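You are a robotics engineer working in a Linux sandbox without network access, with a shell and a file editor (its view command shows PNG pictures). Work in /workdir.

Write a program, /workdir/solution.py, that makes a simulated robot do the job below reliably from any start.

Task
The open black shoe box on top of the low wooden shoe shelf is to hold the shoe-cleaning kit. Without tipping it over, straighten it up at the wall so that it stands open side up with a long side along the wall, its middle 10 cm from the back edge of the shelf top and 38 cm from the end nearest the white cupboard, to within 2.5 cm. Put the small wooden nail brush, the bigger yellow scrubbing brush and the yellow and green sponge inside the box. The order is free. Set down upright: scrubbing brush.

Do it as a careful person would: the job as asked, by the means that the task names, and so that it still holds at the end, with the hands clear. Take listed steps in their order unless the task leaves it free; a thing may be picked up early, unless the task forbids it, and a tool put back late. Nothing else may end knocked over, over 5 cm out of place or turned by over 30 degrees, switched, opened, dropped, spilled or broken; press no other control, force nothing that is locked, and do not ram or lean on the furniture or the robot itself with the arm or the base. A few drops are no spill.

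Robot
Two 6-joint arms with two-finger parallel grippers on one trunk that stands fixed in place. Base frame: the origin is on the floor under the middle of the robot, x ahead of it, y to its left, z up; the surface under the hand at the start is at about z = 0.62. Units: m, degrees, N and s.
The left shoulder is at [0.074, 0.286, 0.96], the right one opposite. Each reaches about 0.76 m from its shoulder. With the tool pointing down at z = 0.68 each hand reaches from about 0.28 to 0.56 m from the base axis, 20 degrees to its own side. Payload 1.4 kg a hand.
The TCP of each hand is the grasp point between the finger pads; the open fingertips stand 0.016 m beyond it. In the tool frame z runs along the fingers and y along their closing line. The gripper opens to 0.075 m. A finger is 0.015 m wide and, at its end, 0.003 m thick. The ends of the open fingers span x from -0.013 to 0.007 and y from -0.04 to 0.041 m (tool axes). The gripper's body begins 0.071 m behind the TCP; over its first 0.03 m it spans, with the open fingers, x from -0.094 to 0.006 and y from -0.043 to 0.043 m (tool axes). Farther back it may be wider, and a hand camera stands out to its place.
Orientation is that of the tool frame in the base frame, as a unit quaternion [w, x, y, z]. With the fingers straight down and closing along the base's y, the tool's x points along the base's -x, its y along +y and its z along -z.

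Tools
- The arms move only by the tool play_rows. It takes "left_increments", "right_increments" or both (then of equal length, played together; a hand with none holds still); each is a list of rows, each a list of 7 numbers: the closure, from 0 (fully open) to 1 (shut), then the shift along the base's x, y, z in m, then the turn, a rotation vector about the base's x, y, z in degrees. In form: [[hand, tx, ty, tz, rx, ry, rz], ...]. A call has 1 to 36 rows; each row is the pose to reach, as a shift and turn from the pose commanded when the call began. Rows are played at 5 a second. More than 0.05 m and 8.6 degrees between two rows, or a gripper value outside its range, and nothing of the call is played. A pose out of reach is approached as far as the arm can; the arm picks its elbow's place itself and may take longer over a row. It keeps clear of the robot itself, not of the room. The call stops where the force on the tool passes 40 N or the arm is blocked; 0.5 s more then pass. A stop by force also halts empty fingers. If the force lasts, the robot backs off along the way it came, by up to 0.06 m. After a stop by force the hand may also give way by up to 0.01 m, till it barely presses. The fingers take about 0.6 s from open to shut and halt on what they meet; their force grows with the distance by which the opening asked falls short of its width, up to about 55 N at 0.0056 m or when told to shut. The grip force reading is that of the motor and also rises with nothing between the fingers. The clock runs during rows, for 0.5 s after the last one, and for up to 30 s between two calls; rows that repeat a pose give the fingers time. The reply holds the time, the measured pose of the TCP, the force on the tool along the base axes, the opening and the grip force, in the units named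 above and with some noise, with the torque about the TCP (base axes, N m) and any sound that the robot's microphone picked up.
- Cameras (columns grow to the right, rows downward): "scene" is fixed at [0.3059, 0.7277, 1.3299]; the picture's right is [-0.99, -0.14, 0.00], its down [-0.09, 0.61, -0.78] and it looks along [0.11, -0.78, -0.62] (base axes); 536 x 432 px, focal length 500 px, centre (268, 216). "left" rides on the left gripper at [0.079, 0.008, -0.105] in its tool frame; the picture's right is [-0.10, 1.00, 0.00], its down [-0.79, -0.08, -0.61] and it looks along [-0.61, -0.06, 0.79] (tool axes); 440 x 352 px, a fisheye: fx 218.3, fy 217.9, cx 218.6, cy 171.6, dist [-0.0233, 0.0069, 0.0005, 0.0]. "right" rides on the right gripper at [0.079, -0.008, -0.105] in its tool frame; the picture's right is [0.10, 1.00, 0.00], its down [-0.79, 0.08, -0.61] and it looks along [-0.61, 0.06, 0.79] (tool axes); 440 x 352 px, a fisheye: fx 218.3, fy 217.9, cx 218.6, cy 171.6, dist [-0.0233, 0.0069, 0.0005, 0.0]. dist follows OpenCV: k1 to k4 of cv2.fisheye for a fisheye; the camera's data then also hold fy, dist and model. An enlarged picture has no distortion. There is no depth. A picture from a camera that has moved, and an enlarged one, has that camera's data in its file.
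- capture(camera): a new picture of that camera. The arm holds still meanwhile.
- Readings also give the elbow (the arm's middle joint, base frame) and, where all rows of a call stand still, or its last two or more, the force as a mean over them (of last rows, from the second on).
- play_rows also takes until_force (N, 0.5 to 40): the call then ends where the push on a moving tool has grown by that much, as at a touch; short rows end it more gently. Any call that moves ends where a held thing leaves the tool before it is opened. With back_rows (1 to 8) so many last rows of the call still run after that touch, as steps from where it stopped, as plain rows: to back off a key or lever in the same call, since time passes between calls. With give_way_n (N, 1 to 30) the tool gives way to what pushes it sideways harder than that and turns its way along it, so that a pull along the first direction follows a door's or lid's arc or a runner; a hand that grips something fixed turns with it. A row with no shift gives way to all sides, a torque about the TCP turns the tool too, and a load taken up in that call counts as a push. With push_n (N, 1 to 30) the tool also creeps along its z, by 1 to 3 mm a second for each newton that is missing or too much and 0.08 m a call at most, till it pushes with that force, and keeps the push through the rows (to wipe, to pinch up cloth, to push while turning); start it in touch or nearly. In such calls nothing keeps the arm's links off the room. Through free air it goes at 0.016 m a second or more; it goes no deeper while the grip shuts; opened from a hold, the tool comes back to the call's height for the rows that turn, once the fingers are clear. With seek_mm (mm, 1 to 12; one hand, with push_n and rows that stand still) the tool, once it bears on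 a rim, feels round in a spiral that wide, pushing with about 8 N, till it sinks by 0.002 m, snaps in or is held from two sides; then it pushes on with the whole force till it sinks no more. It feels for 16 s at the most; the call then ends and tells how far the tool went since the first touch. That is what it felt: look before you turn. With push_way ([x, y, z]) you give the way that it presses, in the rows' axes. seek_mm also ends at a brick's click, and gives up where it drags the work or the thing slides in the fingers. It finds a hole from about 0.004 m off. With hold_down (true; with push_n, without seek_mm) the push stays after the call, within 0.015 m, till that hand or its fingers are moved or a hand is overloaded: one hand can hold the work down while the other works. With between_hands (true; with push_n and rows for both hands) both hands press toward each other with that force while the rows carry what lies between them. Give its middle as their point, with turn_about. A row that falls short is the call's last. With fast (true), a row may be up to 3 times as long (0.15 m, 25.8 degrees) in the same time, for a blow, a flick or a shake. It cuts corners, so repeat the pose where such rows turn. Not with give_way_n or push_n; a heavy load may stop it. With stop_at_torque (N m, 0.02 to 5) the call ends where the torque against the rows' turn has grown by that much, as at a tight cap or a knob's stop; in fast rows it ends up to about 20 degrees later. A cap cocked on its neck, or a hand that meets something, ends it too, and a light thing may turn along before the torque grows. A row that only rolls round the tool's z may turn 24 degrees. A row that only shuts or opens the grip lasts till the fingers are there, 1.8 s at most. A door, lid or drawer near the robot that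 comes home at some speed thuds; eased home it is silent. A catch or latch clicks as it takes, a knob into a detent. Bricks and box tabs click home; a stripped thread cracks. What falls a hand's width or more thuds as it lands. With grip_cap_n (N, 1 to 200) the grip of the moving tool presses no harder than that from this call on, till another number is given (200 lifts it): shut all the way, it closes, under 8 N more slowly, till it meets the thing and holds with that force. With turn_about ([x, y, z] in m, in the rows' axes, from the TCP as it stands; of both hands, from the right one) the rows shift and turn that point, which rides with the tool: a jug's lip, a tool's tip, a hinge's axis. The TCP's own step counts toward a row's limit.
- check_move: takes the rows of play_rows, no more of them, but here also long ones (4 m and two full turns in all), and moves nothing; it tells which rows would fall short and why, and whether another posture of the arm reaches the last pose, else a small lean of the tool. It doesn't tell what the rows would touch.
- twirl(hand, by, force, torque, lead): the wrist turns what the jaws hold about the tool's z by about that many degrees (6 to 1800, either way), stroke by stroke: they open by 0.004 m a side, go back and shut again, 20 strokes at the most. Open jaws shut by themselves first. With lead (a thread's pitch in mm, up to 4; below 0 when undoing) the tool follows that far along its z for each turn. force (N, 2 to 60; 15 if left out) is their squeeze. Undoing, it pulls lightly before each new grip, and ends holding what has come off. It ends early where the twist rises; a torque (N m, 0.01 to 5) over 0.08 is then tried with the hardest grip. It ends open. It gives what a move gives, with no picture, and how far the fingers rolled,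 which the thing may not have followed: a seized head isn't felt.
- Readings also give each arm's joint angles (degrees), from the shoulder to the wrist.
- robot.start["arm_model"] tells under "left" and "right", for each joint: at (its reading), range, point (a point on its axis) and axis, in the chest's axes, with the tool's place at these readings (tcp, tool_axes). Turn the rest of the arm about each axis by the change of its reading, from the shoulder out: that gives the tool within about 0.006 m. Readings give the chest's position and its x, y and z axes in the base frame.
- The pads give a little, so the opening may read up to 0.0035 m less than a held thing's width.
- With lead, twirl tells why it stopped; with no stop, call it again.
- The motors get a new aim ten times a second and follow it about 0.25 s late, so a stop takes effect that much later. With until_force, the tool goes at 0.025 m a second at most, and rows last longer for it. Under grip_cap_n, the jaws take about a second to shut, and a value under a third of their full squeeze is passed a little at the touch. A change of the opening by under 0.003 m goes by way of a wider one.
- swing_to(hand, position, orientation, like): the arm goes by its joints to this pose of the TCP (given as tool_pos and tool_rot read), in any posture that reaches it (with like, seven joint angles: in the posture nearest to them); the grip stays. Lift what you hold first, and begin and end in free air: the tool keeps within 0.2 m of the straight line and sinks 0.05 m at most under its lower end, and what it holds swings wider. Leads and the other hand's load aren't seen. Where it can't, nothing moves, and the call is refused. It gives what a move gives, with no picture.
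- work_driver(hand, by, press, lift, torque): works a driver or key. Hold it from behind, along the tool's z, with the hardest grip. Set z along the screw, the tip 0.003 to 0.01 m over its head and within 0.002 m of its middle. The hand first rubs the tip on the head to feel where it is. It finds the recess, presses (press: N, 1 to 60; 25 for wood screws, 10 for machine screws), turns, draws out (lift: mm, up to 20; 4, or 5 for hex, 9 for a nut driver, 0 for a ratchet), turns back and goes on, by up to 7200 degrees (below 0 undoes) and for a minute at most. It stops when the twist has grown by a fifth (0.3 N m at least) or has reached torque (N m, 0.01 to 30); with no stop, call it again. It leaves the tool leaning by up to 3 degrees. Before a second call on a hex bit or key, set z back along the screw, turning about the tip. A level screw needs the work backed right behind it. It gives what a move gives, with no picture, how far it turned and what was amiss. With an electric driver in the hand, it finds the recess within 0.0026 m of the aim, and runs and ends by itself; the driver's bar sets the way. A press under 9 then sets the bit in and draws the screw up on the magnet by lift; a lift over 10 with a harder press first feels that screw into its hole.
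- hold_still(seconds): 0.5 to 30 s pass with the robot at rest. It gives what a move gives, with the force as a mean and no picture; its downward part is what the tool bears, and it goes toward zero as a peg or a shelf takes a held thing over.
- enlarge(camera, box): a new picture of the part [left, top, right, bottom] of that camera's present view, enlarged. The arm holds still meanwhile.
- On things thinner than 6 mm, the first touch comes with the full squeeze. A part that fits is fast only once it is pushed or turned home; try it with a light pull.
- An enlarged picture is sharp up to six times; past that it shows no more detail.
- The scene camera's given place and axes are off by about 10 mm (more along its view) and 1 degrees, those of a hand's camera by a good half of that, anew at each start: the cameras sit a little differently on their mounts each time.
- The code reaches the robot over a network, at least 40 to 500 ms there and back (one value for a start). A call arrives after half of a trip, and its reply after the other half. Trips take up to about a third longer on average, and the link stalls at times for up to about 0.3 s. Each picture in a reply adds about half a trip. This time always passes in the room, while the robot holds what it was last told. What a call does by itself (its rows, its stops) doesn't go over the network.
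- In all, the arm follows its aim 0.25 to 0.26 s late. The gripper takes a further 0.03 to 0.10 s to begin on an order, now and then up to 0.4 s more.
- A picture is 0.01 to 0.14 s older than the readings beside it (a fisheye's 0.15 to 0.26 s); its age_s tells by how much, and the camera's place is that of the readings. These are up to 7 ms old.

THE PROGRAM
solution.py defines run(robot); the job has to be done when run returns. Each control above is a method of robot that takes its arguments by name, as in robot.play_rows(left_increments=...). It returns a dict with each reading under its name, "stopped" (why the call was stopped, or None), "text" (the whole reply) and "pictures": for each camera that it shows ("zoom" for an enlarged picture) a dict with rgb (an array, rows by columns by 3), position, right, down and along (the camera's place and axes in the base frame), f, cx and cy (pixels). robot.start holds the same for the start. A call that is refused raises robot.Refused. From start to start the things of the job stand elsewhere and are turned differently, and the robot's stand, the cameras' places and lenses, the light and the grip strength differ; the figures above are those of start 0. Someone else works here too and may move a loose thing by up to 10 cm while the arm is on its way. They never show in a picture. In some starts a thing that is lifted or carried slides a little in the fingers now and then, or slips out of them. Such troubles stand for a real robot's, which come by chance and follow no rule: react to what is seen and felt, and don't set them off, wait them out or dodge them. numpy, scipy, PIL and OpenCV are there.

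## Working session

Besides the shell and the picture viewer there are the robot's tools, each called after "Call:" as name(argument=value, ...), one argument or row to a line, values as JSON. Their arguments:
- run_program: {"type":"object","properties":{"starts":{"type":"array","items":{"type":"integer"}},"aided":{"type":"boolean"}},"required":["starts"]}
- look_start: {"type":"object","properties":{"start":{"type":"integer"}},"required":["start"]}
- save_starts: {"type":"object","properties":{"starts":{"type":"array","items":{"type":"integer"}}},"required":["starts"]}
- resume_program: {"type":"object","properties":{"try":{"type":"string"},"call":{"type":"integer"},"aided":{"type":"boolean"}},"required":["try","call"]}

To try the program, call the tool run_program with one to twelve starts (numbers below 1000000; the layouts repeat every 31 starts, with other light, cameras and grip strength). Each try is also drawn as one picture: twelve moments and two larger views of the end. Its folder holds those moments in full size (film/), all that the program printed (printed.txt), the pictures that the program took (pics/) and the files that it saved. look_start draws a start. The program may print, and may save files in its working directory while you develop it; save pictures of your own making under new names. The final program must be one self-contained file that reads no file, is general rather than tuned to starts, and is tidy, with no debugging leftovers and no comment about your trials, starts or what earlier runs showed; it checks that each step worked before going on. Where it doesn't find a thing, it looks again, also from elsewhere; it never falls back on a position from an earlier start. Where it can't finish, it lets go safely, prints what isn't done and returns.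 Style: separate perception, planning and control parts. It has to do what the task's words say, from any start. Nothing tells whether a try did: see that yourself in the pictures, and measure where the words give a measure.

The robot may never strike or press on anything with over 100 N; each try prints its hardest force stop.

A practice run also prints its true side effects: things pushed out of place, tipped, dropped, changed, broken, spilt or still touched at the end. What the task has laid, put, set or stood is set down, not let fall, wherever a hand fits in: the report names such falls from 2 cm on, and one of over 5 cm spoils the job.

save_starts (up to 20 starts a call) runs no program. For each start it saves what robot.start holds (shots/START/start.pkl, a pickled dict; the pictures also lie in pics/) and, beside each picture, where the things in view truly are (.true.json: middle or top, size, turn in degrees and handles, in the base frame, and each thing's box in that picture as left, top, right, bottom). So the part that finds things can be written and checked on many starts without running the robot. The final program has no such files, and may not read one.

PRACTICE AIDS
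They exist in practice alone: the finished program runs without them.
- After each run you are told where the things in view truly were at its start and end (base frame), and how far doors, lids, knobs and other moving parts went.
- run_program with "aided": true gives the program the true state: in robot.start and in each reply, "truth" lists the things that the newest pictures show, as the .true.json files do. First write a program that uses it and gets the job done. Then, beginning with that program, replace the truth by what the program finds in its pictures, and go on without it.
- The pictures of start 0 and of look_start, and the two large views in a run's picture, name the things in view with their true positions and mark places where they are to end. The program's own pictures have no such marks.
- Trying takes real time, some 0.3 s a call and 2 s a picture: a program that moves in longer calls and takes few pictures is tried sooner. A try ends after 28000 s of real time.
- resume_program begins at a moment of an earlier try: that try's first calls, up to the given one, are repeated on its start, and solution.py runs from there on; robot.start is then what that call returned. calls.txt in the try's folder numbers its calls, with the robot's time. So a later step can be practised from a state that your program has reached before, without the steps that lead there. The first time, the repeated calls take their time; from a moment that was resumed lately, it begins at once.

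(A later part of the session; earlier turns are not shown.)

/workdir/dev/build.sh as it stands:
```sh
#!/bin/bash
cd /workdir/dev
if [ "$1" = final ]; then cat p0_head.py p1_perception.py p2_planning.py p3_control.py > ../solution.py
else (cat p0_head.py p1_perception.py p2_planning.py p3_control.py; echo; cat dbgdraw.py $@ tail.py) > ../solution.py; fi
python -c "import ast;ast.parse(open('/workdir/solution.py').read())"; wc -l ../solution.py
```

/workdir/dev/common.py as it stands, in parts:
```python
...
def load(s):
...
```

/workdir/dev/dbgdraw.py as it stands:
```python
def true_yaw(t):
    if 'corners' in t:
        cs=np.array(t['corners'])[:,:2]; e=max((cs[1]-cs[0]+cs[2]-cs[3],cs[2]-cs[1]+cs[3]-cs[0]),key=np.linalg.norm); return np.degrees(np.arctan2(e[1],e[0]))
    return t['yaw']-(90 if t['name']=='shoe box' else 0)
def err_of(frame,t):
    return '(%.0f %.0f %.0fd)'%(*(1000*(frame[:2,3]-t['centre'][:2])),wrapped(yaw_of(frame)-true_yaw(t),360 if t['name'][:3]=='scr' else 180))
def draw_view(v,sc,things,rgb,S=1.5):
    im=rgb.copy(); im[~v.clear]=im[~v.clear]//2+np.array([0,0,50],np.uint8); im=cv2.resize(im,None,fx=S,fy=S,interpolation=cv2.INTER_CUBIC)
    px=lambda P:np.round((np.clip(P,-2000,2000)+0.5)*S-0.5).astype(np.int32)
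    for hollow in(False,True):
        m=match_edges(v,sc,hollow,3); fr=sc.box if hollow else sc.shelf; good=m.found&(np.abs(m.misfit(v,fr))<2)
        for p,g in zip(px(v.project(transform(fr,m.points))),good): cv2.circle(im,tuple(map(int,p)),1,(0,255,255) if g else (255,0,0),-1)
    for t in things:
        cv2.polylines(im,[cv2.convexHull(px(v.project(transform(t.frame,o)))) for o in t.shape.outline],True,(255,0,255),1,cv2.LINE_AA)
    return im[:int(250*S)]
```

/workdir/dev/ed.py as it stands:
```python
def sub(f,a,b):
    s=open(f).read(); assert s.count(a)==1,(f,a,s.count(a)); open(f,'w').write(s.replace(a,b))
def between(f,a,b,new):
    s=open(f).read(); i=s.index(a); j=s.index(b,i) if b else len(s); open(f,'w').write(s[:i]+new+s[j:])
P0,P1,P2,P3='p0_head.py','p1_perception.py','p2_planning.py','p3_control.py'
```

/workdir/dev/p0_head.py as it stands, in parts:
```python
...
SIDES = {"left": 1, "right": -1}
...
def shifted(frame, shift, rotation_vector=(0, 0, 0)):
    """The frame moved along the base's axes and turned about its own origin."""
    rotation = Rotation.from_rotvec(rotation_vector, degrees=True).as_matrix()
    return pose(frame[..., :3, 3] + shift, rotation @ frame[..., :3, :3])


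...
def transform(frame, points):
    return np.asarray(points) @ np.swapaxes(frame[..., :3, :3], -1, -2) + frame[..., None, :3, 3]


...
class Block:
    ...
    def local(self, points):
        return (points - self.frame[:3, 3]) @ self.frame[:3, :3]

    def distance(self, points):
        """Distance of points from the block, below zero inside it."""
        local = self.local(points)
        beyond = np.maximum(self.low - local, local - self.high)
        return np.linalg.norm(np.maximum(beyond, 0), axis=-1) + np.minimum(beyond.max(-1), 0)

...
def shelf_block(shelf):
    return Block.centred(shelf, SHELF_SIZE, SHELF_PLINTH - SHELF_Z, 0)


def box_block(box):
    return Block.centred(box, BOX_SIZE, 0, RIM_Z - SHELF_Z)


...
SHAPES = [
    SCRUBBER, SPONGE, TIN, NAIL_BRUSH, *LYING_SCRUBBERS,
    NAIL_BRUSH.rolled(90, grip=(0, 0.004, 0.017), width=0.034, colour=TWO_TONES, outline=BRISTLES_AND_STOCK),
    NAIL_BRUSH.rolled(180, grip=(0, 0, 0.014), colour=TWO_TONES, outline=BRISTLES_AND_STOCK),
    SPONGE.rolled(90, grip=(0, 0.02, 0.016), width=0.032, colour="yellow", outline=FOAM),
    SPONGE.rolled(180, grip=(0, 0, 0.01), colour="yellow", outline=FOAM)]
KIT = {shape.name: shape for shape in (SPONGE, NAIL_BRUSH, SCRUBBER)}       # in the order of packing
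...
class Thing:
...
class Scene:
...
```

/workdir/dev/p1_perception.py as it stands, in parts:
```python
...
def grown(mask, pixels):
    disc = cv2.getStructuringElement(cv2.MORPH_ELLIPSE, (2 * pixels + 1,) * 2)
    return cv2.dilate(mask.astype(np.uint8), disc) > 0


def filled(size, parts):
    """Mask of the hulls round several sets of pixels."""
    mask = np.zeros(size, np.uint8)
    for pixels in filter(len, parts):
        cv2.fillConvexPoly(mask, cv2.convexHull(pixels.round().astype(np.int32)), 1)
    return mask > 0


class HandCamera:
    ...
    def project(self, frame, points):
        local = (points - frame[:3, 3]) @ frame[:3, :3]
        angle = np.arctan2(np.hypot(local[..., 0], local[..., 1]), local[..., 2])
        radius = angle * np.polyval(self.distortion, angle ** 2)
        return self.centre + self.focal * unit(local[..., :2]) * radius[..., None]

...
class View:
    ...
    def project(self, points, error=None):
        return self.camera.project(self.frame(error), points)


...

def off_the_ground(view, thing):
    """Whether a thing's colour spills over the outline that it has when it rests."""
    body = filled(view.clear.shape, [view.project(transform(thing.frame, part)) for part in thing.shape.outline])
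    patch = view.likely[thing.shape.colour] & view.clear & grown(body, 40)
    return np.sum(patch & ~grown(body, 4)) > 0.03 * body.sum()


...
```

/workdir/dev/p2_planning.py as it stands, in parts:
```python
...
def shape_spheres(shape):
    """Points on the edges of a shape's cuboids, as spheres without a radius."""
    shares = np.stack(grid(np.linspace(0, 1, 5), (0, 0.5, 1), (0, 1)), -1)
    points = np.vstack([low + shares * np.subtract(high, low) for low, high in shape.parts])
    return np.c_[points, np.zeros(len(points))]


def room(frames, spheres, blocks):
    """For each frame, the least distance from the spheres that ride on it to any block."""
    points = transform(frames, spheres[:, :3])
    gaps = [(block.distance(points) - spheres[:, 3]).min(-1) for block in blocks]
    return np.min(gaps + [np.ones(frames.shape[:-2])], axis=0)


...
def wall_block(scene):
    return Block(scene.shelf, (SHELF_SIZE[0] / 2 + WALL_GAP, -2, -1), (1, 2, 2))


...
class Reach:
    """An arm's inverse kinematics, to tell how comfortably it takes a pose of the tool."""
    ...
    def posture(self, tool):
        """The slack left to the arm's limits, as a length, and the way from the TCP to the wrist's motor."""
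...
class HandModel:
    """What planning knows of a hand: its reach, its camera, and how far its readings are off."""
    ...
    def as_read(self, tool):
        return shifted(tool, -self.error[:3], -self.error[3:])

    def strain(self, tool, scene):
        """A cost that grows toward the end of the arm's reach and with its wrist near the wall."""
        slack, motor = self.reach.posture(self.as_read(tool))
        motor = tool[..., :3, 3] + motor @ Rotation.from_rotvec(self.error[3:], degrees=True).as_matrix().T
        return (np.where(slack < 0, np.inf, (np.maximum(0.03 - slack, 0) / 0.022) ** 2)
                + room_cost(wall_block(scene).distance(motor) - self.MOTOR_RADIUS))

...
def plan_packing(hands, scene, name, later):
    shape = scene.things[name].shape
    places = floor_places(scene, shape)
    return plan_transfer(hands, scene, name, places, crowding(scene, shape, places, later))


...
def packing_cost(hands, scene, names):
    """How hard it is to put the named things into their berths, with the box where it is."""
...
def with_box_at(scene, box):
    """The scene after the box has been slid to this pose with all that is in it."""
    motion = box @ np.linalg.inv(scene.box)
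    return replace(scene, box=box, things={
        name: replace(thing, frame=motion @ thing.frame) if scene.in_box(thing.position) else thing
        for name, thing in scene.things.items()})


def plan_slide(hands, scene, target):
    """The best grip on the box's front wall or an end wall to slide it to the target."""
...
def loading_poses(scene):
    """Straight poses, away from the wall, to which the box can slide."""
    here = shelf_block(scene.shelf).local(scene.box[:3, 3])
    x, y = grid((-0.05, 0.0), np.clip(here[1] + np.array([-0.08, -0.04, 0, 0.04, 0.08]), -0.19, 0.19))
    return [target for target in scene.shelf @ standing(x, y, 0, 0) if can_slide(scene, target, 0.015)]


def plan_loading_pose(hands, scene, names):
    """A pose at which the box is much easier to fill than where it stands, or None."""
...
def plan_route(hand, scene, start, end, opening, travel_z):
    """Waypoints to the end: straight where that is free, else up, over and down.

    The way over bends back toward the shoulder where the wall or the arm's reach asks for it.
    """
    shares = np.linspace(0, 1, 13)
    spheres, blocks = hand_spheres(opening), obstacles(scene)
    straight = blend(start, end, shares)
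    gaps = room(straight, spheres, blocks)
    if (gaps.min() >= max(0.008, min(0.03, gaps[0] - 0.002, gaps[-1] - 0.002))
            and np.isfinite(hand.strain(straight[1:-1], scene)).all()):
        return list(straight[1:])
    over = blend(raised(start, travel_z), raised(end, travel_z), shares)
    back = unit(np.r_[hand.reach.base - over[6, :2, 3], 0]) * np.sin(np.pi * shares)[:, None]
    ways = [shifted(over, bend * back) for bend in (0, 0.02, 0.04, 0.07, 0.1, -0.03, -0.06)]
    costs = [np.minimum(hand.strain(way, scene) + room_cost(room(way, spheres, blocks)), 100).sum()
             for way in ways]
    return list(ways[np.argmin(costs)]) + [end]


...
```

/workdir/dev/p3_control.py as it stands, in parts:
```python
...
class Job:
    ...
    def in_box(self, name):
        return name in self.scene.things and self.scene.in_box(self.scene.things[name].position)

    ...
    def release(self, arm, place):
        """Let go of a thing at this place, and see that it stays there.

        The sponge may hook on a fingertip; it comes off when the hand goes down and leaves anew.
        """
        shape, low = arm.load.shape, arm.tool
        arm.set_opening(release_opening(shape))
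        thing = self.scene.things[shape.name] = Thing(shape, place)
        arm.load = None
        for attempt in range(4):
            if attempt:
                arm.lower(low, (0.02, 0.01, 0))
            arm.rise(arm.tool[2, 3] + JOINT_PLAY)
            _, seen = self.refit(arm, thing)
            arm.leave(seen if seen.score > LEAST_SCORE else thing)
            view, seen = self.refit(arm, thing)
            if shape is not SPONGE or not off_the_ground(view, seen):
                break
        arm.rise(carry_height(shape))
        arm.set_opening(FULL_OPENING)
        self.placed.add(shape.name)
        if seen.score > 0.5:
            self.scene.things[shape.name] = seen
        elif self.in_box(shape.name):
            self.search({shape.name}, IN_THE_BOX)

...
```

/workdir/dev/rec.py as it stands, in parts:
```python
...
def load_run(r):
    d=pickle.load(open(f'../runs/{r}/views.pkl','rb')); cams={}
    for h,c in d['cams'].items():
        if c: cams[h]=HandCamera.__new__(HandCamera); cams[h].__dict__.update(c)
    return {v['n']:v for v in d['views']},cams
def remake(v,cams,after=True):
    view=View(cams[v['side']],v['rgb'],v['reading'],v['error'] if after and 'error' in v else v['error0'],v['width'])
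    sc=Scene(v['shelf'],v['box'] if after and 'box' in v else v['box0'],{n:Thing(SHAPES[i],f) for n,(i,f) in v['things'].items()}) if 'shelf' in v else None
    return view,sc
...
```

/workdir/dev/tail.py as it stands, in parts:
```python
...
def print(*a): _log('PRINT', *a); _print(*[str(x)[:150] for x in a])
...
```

```bash
cd /workdir/dev; python - <<'E'
from ed import *
sub(P2,'''    gaps = room(straight, spheres, blocks)
    if (gaps.min() >= max(0.008, min(0.03, gaps[0] - 0.002, gaps[-1] - 0.002))
            and np.isfinite(hand.strain(straight[1:-1], scene)).all()):
''','''    gaps, strain = room(straight, spheres, blocks), hand.strain(straight, scene)
    if (gaps.min() >= max(0.008, min(0.03, gaps[0] - 0.002, gaps[-1] - 0.002))
            and strain[1:-1].max() < max(strain[0], strain[-1]) + 0.05):
''')
sub(P1,'''def off_the_ground(view, thing):
    """Whether a thing's colour spills over the outline that it has when it rests."""
    body = filled(view.clear.shape, [view.project(transform(thing.frame, part)) for part in thing.shape.outline])
    patch = view.likely[thing.shape.colour] & view.clear & grown(body, 40)
''','''def off_the_ground(view, scene, thing):
    """Whether a thing's colour spills over the outline that it has when it rests."""
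    def covered(things):
        return filled(view.clear.shape, [view.project(transform(each.frame, part))
                                         for each in things for part in each.shape.outline])

    body = covered([thing])
    others = covered(other for name, other in scene.things.items() if name != thing.shape.name)
    patch = view.likely[thing.shape.colour] & view.clear & grown(body, 40) & ~grown(others, 12)
''')
sub(P3,'off_the_ground(view, seen)','off_the_ground(view, self.scene, seen)')
E
grep -n -A12 "^def filled\|^def grown" p1_perception.py; grep -n -A12 "def project" p1_perception.py
cat > t_route.py <<'E'
from rec import *
import glob,re
# replay the carry routes of recorded runs with the present planner
for r in sorted(sum([glob.glob(f'../runs/{a}_*') for a in sys.argv[1:]],[])):
    d=pickle.load(open(f'{r}/views.pkl','rb')); ch=np.array(d['start']['chest position'])
    H={s:HandModel(s,Reach(d['start']['arm_model'][s],ch)) for s in SIDES}
    ns=[int(m.group(1)) for m in re.finditer(r'^#(\d+)',open(f'{r}/log.txt').read(),re.M)]
    ms=d['moves']; last={}; out=[]; i=0; nover=0; tot=0
    while i<len(ms):
        m=ms[i]; n=ns[i]; h=H[m['side']]
        if m['where'].endswith('travel') and m['side'] in last:
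            while i+1<len(ms) and len(ms[i]['rows'])==24 and ms[i+1]['where']==m['where']: i+=1
            vs=[v for v in d['views'] if v['side']==m['side'] and v['n']<n and 'error' in v]
            va=[v for v in d['views'] if v['n']>n and 'box' in v]
            if vs and va:
                h.error=vs[-1]['error']; v=va[0]
                sc=Scene(v['shelf'],v['box0'],{k:Thing(SHAPES[j],f) for k,(j,f) in v['things'].items()})
                tr=lambda T: shifted(T,h.error[:3],h.error[3:])
                W=np.array(plan_route(h,sc,tr(last[m['side']]),tr(ms[i]['T']),0.06,0.8))
                s,mo=h.reach.posture(h.as_read(W))
                g=wall_block(sc).distance(W[:,:3,3]+mo@Rotation.from_rotvec(h.error[3:],degrees=True).as_matrix().T)-0.045
                out.append((g.min(),n,g[0],g[-1],s.min())); nover+=len(W)>12; tot+=1
        last[m['side']]=ms[i]['T']; i+=1
    out.sort()
    if out[0][0]<0.02: print(r[8:],f'over {nover}/{tot}',' | '.join('%.0f #%d ends %.0f %.0f slack %.0f'%(1000*o[0],o[1],1000*o[2],1000*o[3],1000*o[4]) for o in out[:2]))
E
python t_route.py 020 022 023
python - <<'E'
import sys; sys.path.insert(0,'/workdir/dev')
from rec import *
V,cams=load_run('023_start108')
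for n in (37,47,57,67):
    view,sc=remake(V[n],cams); i,f=V[n]['found'][0]; print(n,off_the_ground(view,sc,Thing(SHAPES[i],f)))
sc.things={}; print(off_the_ground(view,sc,Thing(SHAPES[i],f)))
E
```

```text
17:def grown(mask, pixels):
18-    disc = cv2.getStructuringElement(cv2.MORPH_ELLIPSE, (2 * pixels + 1,) * 2)
19-    return cv2.dilate(mask.astype(np.uint8), disc) > 0
20-
21-
22:def filled(size, parts):
23-    """Mask of the hulls round several sets of pixels."""
24-    mask = np.zeros(size, np.uint8)
25-    for pixels in filter(len, parts):
26-        cv2.fillConvexPoly(mask, cv2.convexHull(pixels.round().astype(np.int32)), 1)
27-    return mask > 0
28-
29-
30-class HandCamera:
31-    """A hand's fisheye, calibrated on a picture of its open fingers before the bare wall."""
32-
33-    TIP_CORNERS = np.array([[0.0065, -0.039, 0.0155], [0.0065, 0.039, 0.0155]])
34-
50:    def project(self, frame, points):
51-        local = (points - frame[:3, 3]) @ frame[:3, :3]
52-        angle = np.arctan2(np.hypot(local[..., 0], local[..., 1]), local[..., 2])
53-        radius = angle * np.polyval(self.distortion, angle ** 2)
54-        return self.centre + self.focal * unit(local[..., :2]) * radius[..., None]
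55-
56-    @staticmethod
57-    def _find_tip(light, expected, zoom=4):
58-        """The pixel where the dark finger near the expected pixel ends."""
59-        corner = expected.astype(int) - (35, 35)
60-        patch = light[corner[1]:corner[1] + 75, corner[0]:corner[0] + 70]
61-        patch = cv2.resize(patch, None, fx=zoom, fy=zoom, interpolation=cv2.INTER_CUBIC)
62-        wall = cv2.morphologyEx(patch, cv2.MORPH_CLOSE, np.ones((1, 60 * zoom + 1), np.uint8))
--
168:    def project(self, points, error=None):
169-        return self.camera.project(self.frame(error), points)
170-
171-
172-def find_steps(layer, usable, pixels, inward, reach):
173-    """Along each inward direction, the nearby place where the layer rises most, and that rise."""
174-    offsets = np.arange(-reach - 2, reach + 2.1, 0.5)
175-    line = pixels[:, None] + offsets[:, None] * inward[:, None]
176-    values, free = sample(layer, line), sample(usable, line) > 0.99
177-    rise = (values[:, 6:-2] - values[:, 2:-6]) * (free[:, 8:] & free[:, :-8])
178-    offsets, rows = offsets[4:-4], np.arange(len(pixels))
179-    best = 1 + (rise * np.exp(-0.5 * (offsets / reach) ** 2))[:, 1:-1].argmax(1)
180-    before, peak, after = (rise[rows, best + k] for k in (-1, 0, 1))
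022_start100 over 0/14 14 #24 ends 14 135 slack 13 | 64 #146 ends 157 64 slack 35
022_start98 over 1/18 17 #54 ends 110 17 slack 22 | 29 #24 ends 122 102 slack 43
023_start108 over 2/18 -1 #24 ends 61 -1 slack 35 | 3 #26 ends 3 101 slack 41
37 False
47 False
57 False
67 False
True
```

```bash
cd /workdir/dev; grep -n "off_the_ground" p1_perception.py p3_control.py; grep -n -A2 "gaps, strain" p2_planning.py; ./build.sh; ls ../runs | tail -3
```

```text
p1_perception.py:570:def off_the_ground(view, scene, thing):
p3_control.py:315:            if shape is not SPONGE or not off_the_ground(view, self.scene, seen):
412:    gaps, strain = room(straight, spheres, blocks), hand.strain(straight, scene)
413-    if (gaps.min() >= max(0.008, min(0.03, gaps[0] - 0.002, gaps[-1] - 0.002))
414-            and strain[1:-1].max() < max(strain[0], strain[-1]) + 0.05):
1927 ../solution.py
023_start111
023_start112
023_start94
```

Call:
run_program(
  starts=[108,77,125,135,124,131],
  aided=true,
)

```text
start 108: the program ran to its end; ended at 220 s after 144 calls; force stops 0; side effects: none; picture: runs/024_start108/film.png
truly, at the start (base frame, m): shoe box middle [0.433, 0.008, 0.678], turned 105.0 degrees; shoe shelf top top [0.425, -0.05, 0.62], turned -90.0 degrees; nail brush middle [0.321, -0.242, 0.637], turned -40.0 degrees; shoe box top [0.433, 0.008, 0.624], turned 105.0 degrees; scrubbing brush middle [0.392, 0.259, 0.662], turned -175.0 degrees; sponge middle [0.378, -0.36, 0.636]; neutral polish lid middle [0.486, -0.37, 0.639], turned 0.0 degrees; neutral shoe polish tin middle [0.486, -0.37, 0.63], turned 0.0 degrees
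truly, at the end (base frame, m): shoe box middle [0.482, -0.057, 0.678], turned 91.0 degrees; shoe shelf top top [0.425, -0.05, 0.62], turned -90.0 degrees; nail brush middle [0.455, -0.015, 0.641], turned 90.0 degrees; shoe box top [0.482, -0.057, 0.624], turned 91.0 degrees; scrubbing brush middle [0.522, -0.013, 0.666], turned 91.0 degrees; sponge middle [0.456, -0.149, 0.64]; neutral polish lid middle [0.486, -0.37, 0.639], turned 0.0 degrees; neutral shoe polish tin middle [0.486, -0.37, 0.63], turned 0.0 degrees
truly, parts that move: pedal bin lid turns from 0 (shut) to 94 (open) degrees: -0 at the start, -0 to -0 on the way, -0 at the end
Done.

start 77: the program ran to its end; ended at 222 s after 144 calls; force stops 0; side effects: none; picture: runs/024_start77/film.png
truly, at the start (base frame, m): shoe box middle [0.433, 0.008, 0.678], turned 105.0 degrees; shoe shelf top top [0.425, -0.05, 0.62], turned -90.0 degrees; nail brush middle [0.321, -0.242, 0.637], turned -40.0 degrees; shoe box top [0.433, 0.008, 0.624], turned 105.0 degrees; scrubbing brush middle [0.392, 0.259, 0.662], turned -175.0 degrees; sponge middle [0.378, -0.36, 0.636]; flat trainer middle [0.419, 0.095, 0.478], turned -177.0 degrees
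truly, at the end (base frame, m): shoe box middle [0.483, -0.056, 0.678], turned 90.0 degrees; nail brush middle [0.455, -0.014, 0.641], turned 90.0 degrees; shoe box top [0.483, -0.056, 0.624], turned 90.0 degrees; scrubbing brush middle [0.527, -0.015, 0.666], turned 90.0 degrees; sponge middle [0.452, -0.146, 0.64]; neutral polish lid middle [0.486, -0.37, 0.639], turned 0.0 degrees; neutral shoe polish tin middle [0.486, -0.37, 0.63], turned 0.0 degrees
truly, parts that move: pedal bin lid turns from 0 (shut) to 94 (open) degrees: -0 at the start, -0 to -0 on the way, -0 at the end
Done.

start 125: the program ran to its end; ended at 249 s after 144 calls; force stops 0; side effects: none; picture: runs/024_start125/film.png
truly, at the start (base frame, m): shoe box middle [0.462, 0.088, 0.678], turned 105.0 degrees; shoe shelf top top [0.475, 0.0, 0.62], turned -90.0 degrees; nail brush middle [0.379, -0.161, 0.637], turned 177.0 degrees; shoe box top [0.462, 0.088, 0.624], turned 105.0 degrees; scrubbing brush middle [0.417, 0.31, 0.662], turned 0.0 degrees; sponge middle [0.412, -0.28, 0.636]
truly, at the end (base frame, m): shoe box middle [0.536, -0.003, 0.678], turned 91.0 degrees; shoe shelf top top [0.475, 0.0, 0.62], turned -90.0 degrees; nail brush middle [0.508, 0.025, 0.641], turned -89.0 degrees; shoe box top [0.536, -0.003, 0.624], turned 91.0 degrees; scrubbing brush middle [0.569, 0.057, 0.666], turned -89.0 degrees; sponge middle [0.547, -0.089, 0.64]; neutral polish lid middle [0.55, -0.32, 0.639], turned 0.0 degrees; neutral shoe polish tin middle [0.55, -0.32, 0.63], turned 0.0 degrees
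truly, parts that move: pedal bin lid turns from 0 (shut) to 94 (open) degrees: -0 at the start, -0 to -0 on the way, -0 at the end
Done.

start 135: the program ran to its end; ended at 196 s after 109 calls; force stops 0; side effects: nail brush tipped; nail brush was dropped, not set down; nail brush was let fall 7 cm into its place; picture: runs/024_start135/film.png
truly, at the start (base frame, m): shoe box middle [0.418, -0.036, 0.678], turned 105.0 degrees; shoe shelf top top [0.475, -0.1, 0.62], turned -90.0 degrees; nail brush middle [0.349, -0.274, 0.637], turned 180.0 degrees; shoe box top [0.418, -0.036, 0.624], turned 105.0 degrees; scrubbing brush middle [0.47, 0.194, 0.662], turned -2.0 degrees; sponge middle [0.377, -0.378, 0.636]; neutral polish lid middle [0.534, -0.42, 0.639], turned 0.0 degrees; neutral shoe polish tin middle [0.534, -0.42, 0.63], turned 0.0 degrees
truly, at the end (base frame, m): shoe box middle [0.417, -0.034, 0.678], turned 105.0 degrees; shoe shelf top top [0.475, -0.1, 0.62], turned -90.0 degrees; nail brush middle [0.487, -0.212, 0.637], turned -166.0 degrees; shoe box top [0.417, -0.034, 0.624], turned 105.0 degrees; scrubbing brush middle [0.431, 0.036, 0.666], turned -75.0 degrees; sponge middle [0.447, -0.116, 0.64]; neutral polish lid middle [0.534, -0.42, 0.639], turned 0.0 degrees; neutral shoe polish tin middle [0.534, -0.42, 0.63], turned 0.0 degrees
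truly, parts that move: shoe dryer door turns from 0 (shut) to 110 (open) degrees: 0 at the start, 0 to 0 on the way, 0 at the end; shoe dryer knob turns from 0 (shut) to 90 (open) degrees: 0 at the start, 0 to 0 on the way, 0 at the end; pedal bin lid turns from 0 (shut) to 94 (open) degrees: -0 at the start, -0 to -0 on the way, -0 at the end
Setback: stopped in row 11 (right hand): the held thing left the tool; the commanded pose is now the measured one.
Not done: the nail brush is not set down in the box; the box is not at its place.

start 124: the program ran to its end; ended at 222 s after 143 calls; force stops 0; side effects: none; picture: runs/024_start124/film.png
truly, at the start (base frame, m): shoe box middle [0.413, -0.026, 0.678], turned 105.0 degrees; shoe shelf top top [0.475, -0.05, 0.62], turned -90.0 degrees; nail brush middle [0.36, -0.266, 0.637], turned -22.0 degrees; shoe box top [0.413, -0.026, 0.624], turned 105.0 degrees; scrubbing brush middle [0.448, 0.248, 0.662], turned 144.0 degrees; sponge middle [0.415, -0.375, 0.636]
truly, at the end (base frame, m): shoe box middle [0.53, -0.058, 0.678], turned 90.0 degrees; shoe shelf top top [0.475, -0.05, 0.62], turned -90.0 degrees; nail brush middle [0.501, -0.036, 0.641], turned 90.0 degrees; shoe box top [0.53, -0.058, 0.624], turned 90.0 degrees; scrubbing brush middle [0.568, -0.004, 0.666], turned 89.0 degrees; sponge middle [0.53, -0.149, 0.64]; neutral polish lid middle [0.538, -0.37, 0.639], turned 0.0 degrees; neutral shoe polish tin middle [0.538, -0.37, 0.63], turned 0.0 degrees
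truly, parts that move: pedal bin lid turns from 0 (shut) to 94 (open) degrees: -0 at the start, -0 to -0 on the way, -0 at the end
Done.

start 131: the program ran to its end; ended at 330 s after 180 calls; force stops 0; side effects: scrubber tipped; scrubber on the floor; scrubber was dropped, not set down; picture: runs/024_start131/film.png
truly, at the start (base frame, m): shoe box middle [0.431, 0.063, 0.678], turned 105.0 degrees; shoe shelf top top [0.475, -0.05, 0.62], turned -90.0 degrees; nail brush middle [0.374, -0.194, 0.637], turned 174.0 degrees; shoe box top [0.431, 0.063, 0.624], turned 105.0 degrees; scrubbing brush middle [0.437, 0.297, 0.662], turned 0.0 degrees; sponge middle [0.388, -0.379, 0.636]
truly, at the end (base frame, m): shoe box middle [0.531, -0.054, 0.678], turned 90.0 degrees; nail brush middle [0.501, -0.03, 0.641], turned -90.0 degrees; shoe box top [0.531, -0.054, 0.624], turned 90.0 degrees; sponge middle [0.532, -0.145, 0.64]; neutral polish lid middle [0.57, -0.333, 0.639], turned 0.0 degrees; neutral shoe polish tin middle [0.57, -0.333, 0.63], turned 0.0 degrees
truly, parts that move: pedal bin lid turns from 0 (shut) to 94 (open) degrees: -0 at the start, -0 to -0 on the way, -0 at the end
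Setback: stopped in row 10 (left hand): the held thing left the tool; the commanded pose is now the measured one.
Not done: the scrubbing brush is not set down in the box.
```

```bash
cd /workdir/runs; grep -B4 -A14 "left the tool; the commanded pose is now the measured one " 024_start135/log.txt | cut -c1-230; echo; grep -B4 -A5 "left the tool; the commanded pose is now the measured one " 024_start131/log.txt | cut -c1-230; echo; grep -h "left the tool" */log.txt | grep -v PRINT | cut -c1-100
```

```text
#56 98s pack>take r n4 g0.20  p(350 -272 666) -3/10/9 F(-2 -0 1) w60.2/0  
#57 99s pack>take r n4 g0.20  p(351 -272 655) -3/10/9 F(-2 -0 3) w60.2/0  
#58 101s pack>take r n4 g0.20  p(350 -272 644) -3/10/9 F(-2 1 3) w60.2/0  
#59 103s pack>take r n3 g1.00 grip_=40 p(352 -273 644) -3/10/9 F(0 -0 2) w36.4/38  
#60 106s pack>take r n11 g1.00  p(427 -272 790) -3/9/9 F(-4 -1 0) w0.0/34 stopped in row 11 (right hand): the held thing left the tool; the commanded pose is now the measured one 
PRINT Setback: stopped in row 11 (right hand): the held thing left the tool; the commanded pose is now the measured one.
#61 108s let_go r n3 g0.60  p(427 -272 790) -3/9/9 F(-2 -0 0) w29.9/0  
#62 109s let_go r n4 g0.60  p(425 -272 791) -3/8/9 F(0 0 -2) w29.9/0  
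#63 111s let_go r n3 g0.00  p(425 -272 791) -3/8/9 F(-1 0 -0) w74.6/0  
#64 114s survey>withdraw>travel r n10 g0.00  p(363 -405 957) -3/9/1 F(1 0 -1) w74.6/0  
  #66 look e(-1 1 -1|2.1 1.6 -1.0) e(1 4 -3|1.4 1.7 3.1) agree 0.93 0.67 box (0 1 -0d) | nai7 0.95 (3 0 3d) | pol2 1.00 (535 -421 -3d) | scr0 1.00 (-1 -0 -0d)
#67 124s pack>take>travel l n10 g0.00  p(427 191 747) -1/18/-2 F(-2 -0 2) w75.0/0  
  #68 look e(1 1 -1|2.1 1.7 -0.6) agree 0.99 0.97 box (0 1 -0d) | scr0 1.00 (1 1 0d)
#69 128s pack>take>travel l n6 g0.00  p(508 232 744) -2/18/-2 F(-5 0 1) w75.0/0  
  #70 look e(0 -2 -1|1.9 2.1 -0.5) agree 0.96 0.82 box (0 1 -0d) | scr0 1.00 (1 -0 0d)
#71 131s pack>take l n6 g0.33  p(537 230 756) -2/18/-2 F(-6 1 2) w50.0/0  
#72 132s pack>take l n4 g0.33  p(538 232 743) -2/18/-2 F(-5 1 2) w50.0/0  
#73 134s pack>take l n4 g0.33  p(541 232 732) -3/18/-2 F(-3 0 0) w50.0/0  
  #74 look e(0 -2 -2|2.1 2.1 -0.4) agree 0.98 0.96 box (0 1 -0d) | scr0 1.00 (1 -0 0d)

#94 166s pack>take l n5 g0.33  p(456 272 716) -3/9/2 F(0 1 2) w49.9/0  
#95 168s pack>take l n4 g0.33  p(457 273 704) -2/10/2 F(-0 0 3) w49.9/0  
#96 170s pack>take l n4 g0.33  p(454 273 689) -2/9/3 F(-1 -0 2) w49.9/0  
#97 172s pack>take l n3 g1.00 grip_=50 p(454 273 689) -2/9/3 F(1 -1 3) w25.2/45  
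#98 175s pack>take l n10 g1.00  p(447 274 836) -2/8/3 F(-1 0 0) w0.0/35 stopped in row 10 (left hand): the held thing left the tool; the commanded pose is now the measured one heard: thud, thud
PRINT Setback: stopped in row 10 (left hand): the held thing left the tool; the commanded pose is now the measured one.
#99 177s let_go l n3 g0.60  p(447 274 836) -2/8/3 F(0 -0 0) w29.9/0  
#100 178s let_go l n4 g0.60  p(447 274 836) -2/8/3 F(0 -0 0) w29.9/0  
#101 180s let_go l n3 g0.00  p(447 274 836) -2/8/3 F(0 0 0) w74.9/0  
#102 182s survey>withdraw>travel l n8 g0.00  p(364 256 958) -0/10/2 F(5 -0 1) w74.9/0  

#82 140s put l n10 g1.00  p(500 219 812) -33/8/-2 F(-3 0 1) w0.0/39 stopped in row 9 (left hand): th
#60 101s pack>put r n10 g1.00  p(406 -341 748) -5/10/-0 F(-2 1 2) w0.0/29 stopped in row 8 (right ha
#103 191s pack>put l n10 g1.00  p(480 284 808) -1/17/0 F(0 1 3) w0.0/0 stopped in row 8 (left hand):
#121 222s pack>put l n10 g1.00  p(471 286 837) -1/16/0 F(4 -1 -0) w0.0/29 stopped in row 10 (left ha
#92 146s pack>take l n10 g1.00  p(512 282 832) 12/31/1 F(0 -0 1) w0.0/42 stopped in row 10 (left han
#57 94s pack>take r n10 g1.00  p(381 -268 758) -9/29/8 F(-2 -1 2) w0.0/41 stopped in row 9 (right ha
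#57 89s pack>take r n11 g1.00  p(444 -283 756) -9/28/7 F(-1 -0 1) w0.0/41 stopped in row 9 (right ha
#62 101s pack>take r n10 g1.00  p(483 -240 786) 10/13/10 F(1 0 0) w0.0/1 stopped in row 10 (right ha
#104 188s pack>take l n10 g1.00  p(462 232 810) 0/14/1 F(-0 -1 1) w0.0/46 stopped in row 9 (left han
#76 126s pack>take r n10 g1.00  p(515 -175 769) -22/31/0 F(-4 -2 2) w0.0/35 stopped in row 9 (right 
#98 175s pack>take l n10 g1.00  p(447 274 836) -2/8/3 F(-1 0 0) w0.0/35 stopped in row 10 (left hand
#60 106s pack>take r n11 g1.00  p(427 -272 790) -3/9/9 F(-4 -1 0) w0.0/34 stopped in row 11 (right h
```

View /workdir/runs/024_start135/film.png

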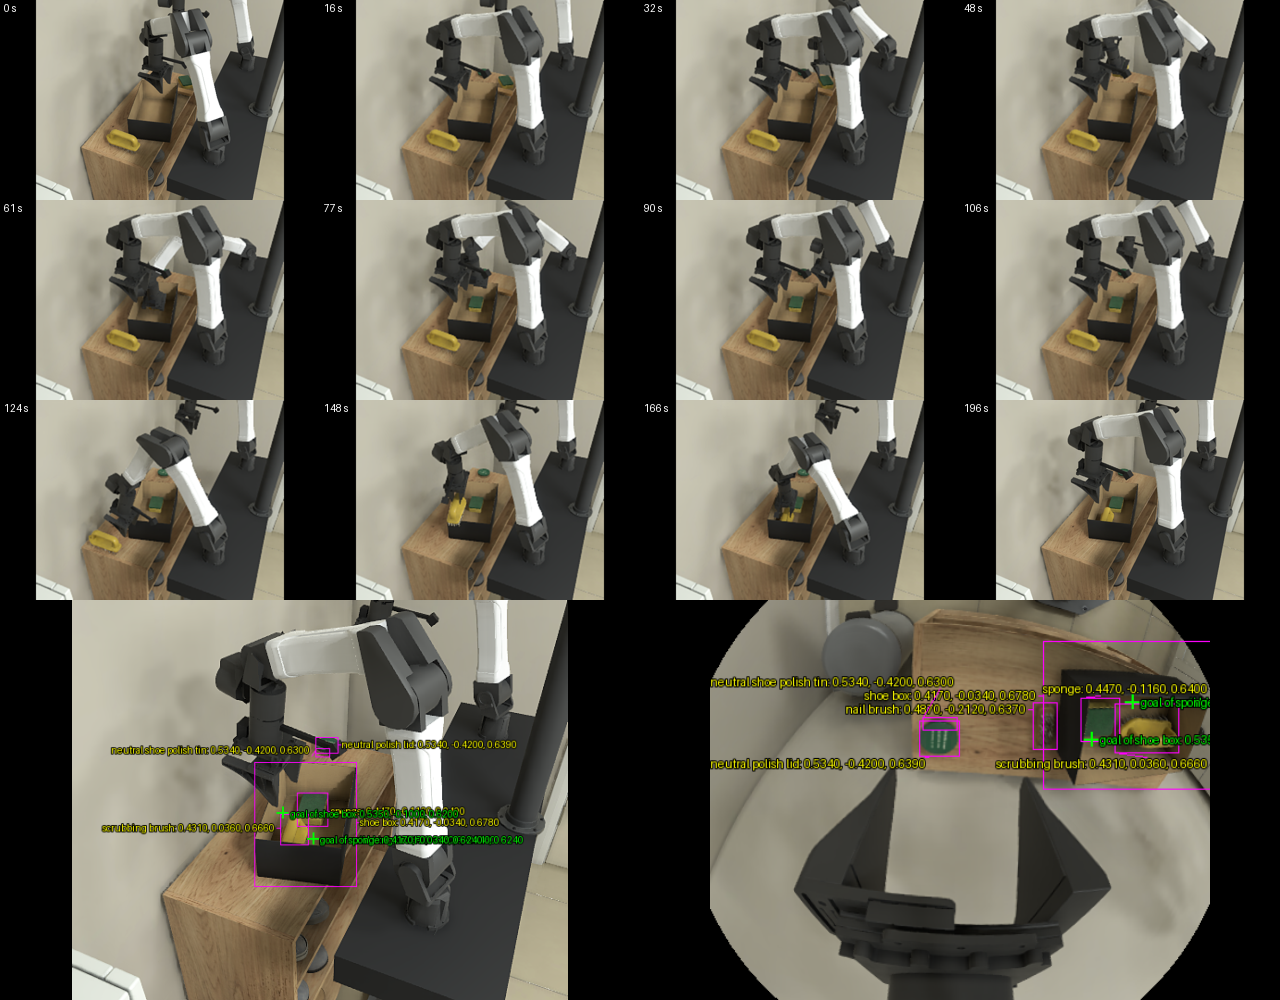

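```bash
cd /workdir/dev; cat > t_fetch.py <<'E'
from rec import *
def setup(r,n=None):
    d=pickle.load(open(f'../runs/{r}/views.pkl','rb')); ch=np.array(d['start']['chest position'])
    H=[HandModel(s,Reach(d['start']['arm_model'][s],ch)) for s in SIDES]
    vs=[v for v in d['views'] if n is None or v['n']<=n]
    for h in H: h.error=[v for v in vs if v['side']==h.side and 'error' in v][-1]['error']
    v=vs[-1]; sc=Scene(v['shelf'],v['box'],{k:Thing(SHAPES[j],f) for k,(j,f) in v['things'].items()})
    for j,f in v['found']: sc.things[SHAPES[j].name]=Thing(SHAPES[j],f)
    return H,sc
if __name__=='__main__':
    H,sc=setup(sys.argv[1],int(sys.argv[2]) if len(sys.argv)>2 else None)
    names=[n for n in KIT if n in sc.things and not sc.in_box(sc.things[n].position)]
    print(names,packing_cost(H,sc,names))
    loose=[t for t in sc.things.values() if not sc.in_box(t.position)]
    print('gap',[room(t.frame,shape_spheres(t.shape),[box_block(sc.box)]) for t in loose])
    for t in loading_poses(sc):
        print(shelf_block(sc.shelf).local(t[:3,3]),packing_cost(H,with_box_at(sc,t),names),plan_slide(H,sc,t).cost,[plan_packing(H,with_box_at(sc,t),n,[]).cost for n in names])
    t0=time.time(); t=plan_loading_pose(H,sc,names); print(None if t is None else shelf_block(sc.shelf).local(t[:3,3]),time.time()-t0)
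E
python t_fetch.py 024_start135; python t_fetch.py 024_start135 66
```

```text
['nail brush'] 10
gap [np.float64(0.209477480543914), np.float64(0.017955960258020487)]
[-0.05  0.11  0.  ] 10 0.03125 [np.float64(3.542007325320969)]
[-0.05  0.15  0.  ] 10 0.03125 [np.float64(3.473558617965966)]
[0.   0.11 0.  ] 10 0.03125 [np.float64(3.542007325320955)]
[0.   0.15 0.  ] 10 0.03125 [np.float64(3.674628004655246)]
None 0.32306957244873047
['scrubbing brush'] 0.4996297038674117
gap [np.float64(0.023291822226060035), np.float64(0.2098536979407676)]
[-0.05 -0.01  0.  ] 0.6612121129982291 0.03125 [np.float64(0.0602515731561899)]
[-0.05  0.03  0.  ] 0.3570913223238645 0.03125 [np.float64(0.002795684003775898)]
[-0.05  0.07  0.  ] 0.25407699017612784 0.03125 [np.float64(0.002795684003775898)]
[-0.   -0.01  0.  ] 1.6547942236557467 0.03125 [np.float64(0.6199102185220619)]
[-0.    0.03  0.  ] 1.0914247117237843 0.03125 [np.float64(0.24649537037038335)]
[-0.    0.07  0.  ] 0.7616596583560261 0.03125 [np.float64(0.06017931200144164)]
None 0.4428746700286865
```

```bash
cd /workdir/dev; cat > t_bounce.py <<'E'
import glob,re,pickle,numpy as np
np.set_printoptions(precision=0,suppress=True)
for r in sorted(glob.glob('../runs/*')):
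    try: d=pickle.load(open(f'{r}/views.pkl','rb')); ns=[int(m.group(1)) for m in re.finditer(r'^#(\d+)',open(f'{r}/log.txt').read(),re.M)]; d['moves'][0]
    except Exception: continue
    for i,(n,m) in enumerate(zip(ns,d['moves'])):
        if m['stopped'] and 'left the tool' in m['stopped']:
            name='scrubbing brush' if m['side']=='left' else 'nail brush'
            va=[v for v in d['views'] if v['n']>n][1]; vb=[v for v in d['views'] if v['n']<n][-1]
            if name not in va['truth']: continue
            c=va['shelf'][:3,3]; a=np.array(va['truth'][name]['middle']); b=np.array(vb['truth'][name]['middle'])
            print(r[8:],name[:5],'from',1000*(b-c)[:2],'tool',1000*(m['T'][:3,3]-c),'to',1000*(a-c),'bounce %.0f'%(1000*np.linalg.norm((a-m['T'][:3,3])[:2])))
E
python t_bounce.py; grep -n -A4 "^def ramp" p1_perception.py; cat t_lift.py | head -30
```

```text
13:def ramp(values, zero, one):
14-    return np.clip((values - zero) / (one - zero), 0, 1)
15-
16-
17-def grown(mask, pixels):
from rec import *
for r in sys.argv[1:]:
  for d in sorted(glob.glob(f'../runs/{r}_*')):
    n=os.path.basename(d); D=pickle.load(open(d+'/views.pkl','rb')); V,cams=load_run(n); out=[]
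    vs=[v for v in D['views'] if 'take' in v['where'] and v['found']]
    last={}
    for v in vs: last[v['found'][0][0]]=v
    for i,v in last.items():
        view,sc=remake(v,cams); st=D['start']; h=HandModel(v['side'],Reach(st['arm_model'][v['side']],np.array(st['chest position']))); h.error=v['error']
        sh=SHAPES[i]; f=v['found'][0][1]; sc.things.pop(sh.name,None)
        tool=pose(transform(f,[sh.grip])[0],view.tool()[:3,:3]); load=Thing(sh,np.linalg.inv(tool)@f)
        t=time.time(); w=plan_lift(h,sc,tool,load); t=time.time()-t
        out.append('%s edge %3.0f>%3.0f d(%4.0f %4.0f)'%(sh.name[:3],1000*room_to_edge(sc,f,shape_spheres(sh)),1000*room_to_edge(sc,w[1]@load.frame,shape_spheres(sh)),*(1000*(w[1]-tool)[:2,3])))
    print(n[9:],' | '.join(out),'%.2fs'%t)Traceback (most recent call last):
  File "/workdir/dev/t_bounce.py", line 11, in <module>
    c=va['shelf'][:3,3]; a=np.array(va['truth'][name]['middle']); b=np.array(vb['truth'][name]['middle'])
                                    ~~~~~~~~~~~~~~~~~^^^^^^^^^^
KeyError: 'middle'
```

```bash
cd /workdir/dev; sed -i "s/np.array(va\['truth'\]\[name\]\['middle'\])/P(va['truth'][name])/; s/np.array(vb\['truth'\]\[name\]\['middle'\])/P(vb['truth'][name])/" t_bounce.py; sed -i "2a P=lambda t: np.array([v for k,v in t.items() if k in ('middle','centre','center','pos','position','top')][0])" t_bounce.py; python t_bounce.py 2>&1 | tail -15; grep -n -A5 "def err_of" dbgdraw.py
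```

```text
016_start64 scrub from [ 91. 333.] tool [ 87. 333. 212.] to [  50.  562. -594.] bounce 232
016_start66 nail  from [ -98. -164.] tool [ -96. -163.  137.] to [ -96. -160.   17.] bounce 3
018_start35 nail  from [ -97. -164.] tool [ -32. -178.  136.] to [ -89. -221.   17.] bounce 72
018_start39 nail  from [  45. -188.] tool [   5. -190.  166.] to [  52. -137.   18.] bounce 70
021_start101 scrub from [-34. 315.] tool [-16. 283. 190.] to [-33. 307.  42.] bounce 30
021_start99 nail  from [ -28. -172.] tool [ -12. -172.  149.] to [ -22. -174.   17.] bounce 10
024_start131 scrub from [-18. 329.] tool [-29. 327. 216.] to [ -26.  489. -594.] bounce 162
024_start135 nail  from [-128. -173.] tool [ -50. -171.  170.] to [  10. -111.   17.] bounce 85
5:def err_of(frame,t):
6-    return '(%.0f %.0f %.0fd)'%(*(1000*(frame[:2,3]-t['centre'][:2])),wrapped(yaw_of(frame)-true_yaw(t),360 if t['name'][:3]=='scr' else 180))
7-def draw_view(v,sc,things,rgb,S=1.5):
8-    im=rgb.copy(); im[~v.clear]=im[~v.clear]//2+np.array([0,0,50],np.uint8); im=cv2.resize(im,None,fx=S,fy=S,interpolation=cv2.INTER_CUBIC)
9-    px=lambda P:np.round((np.clip(P,-2000,2000)+0.5)*S-0.5).astype(np.int32)
10-    for hollow in(False,True):
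```

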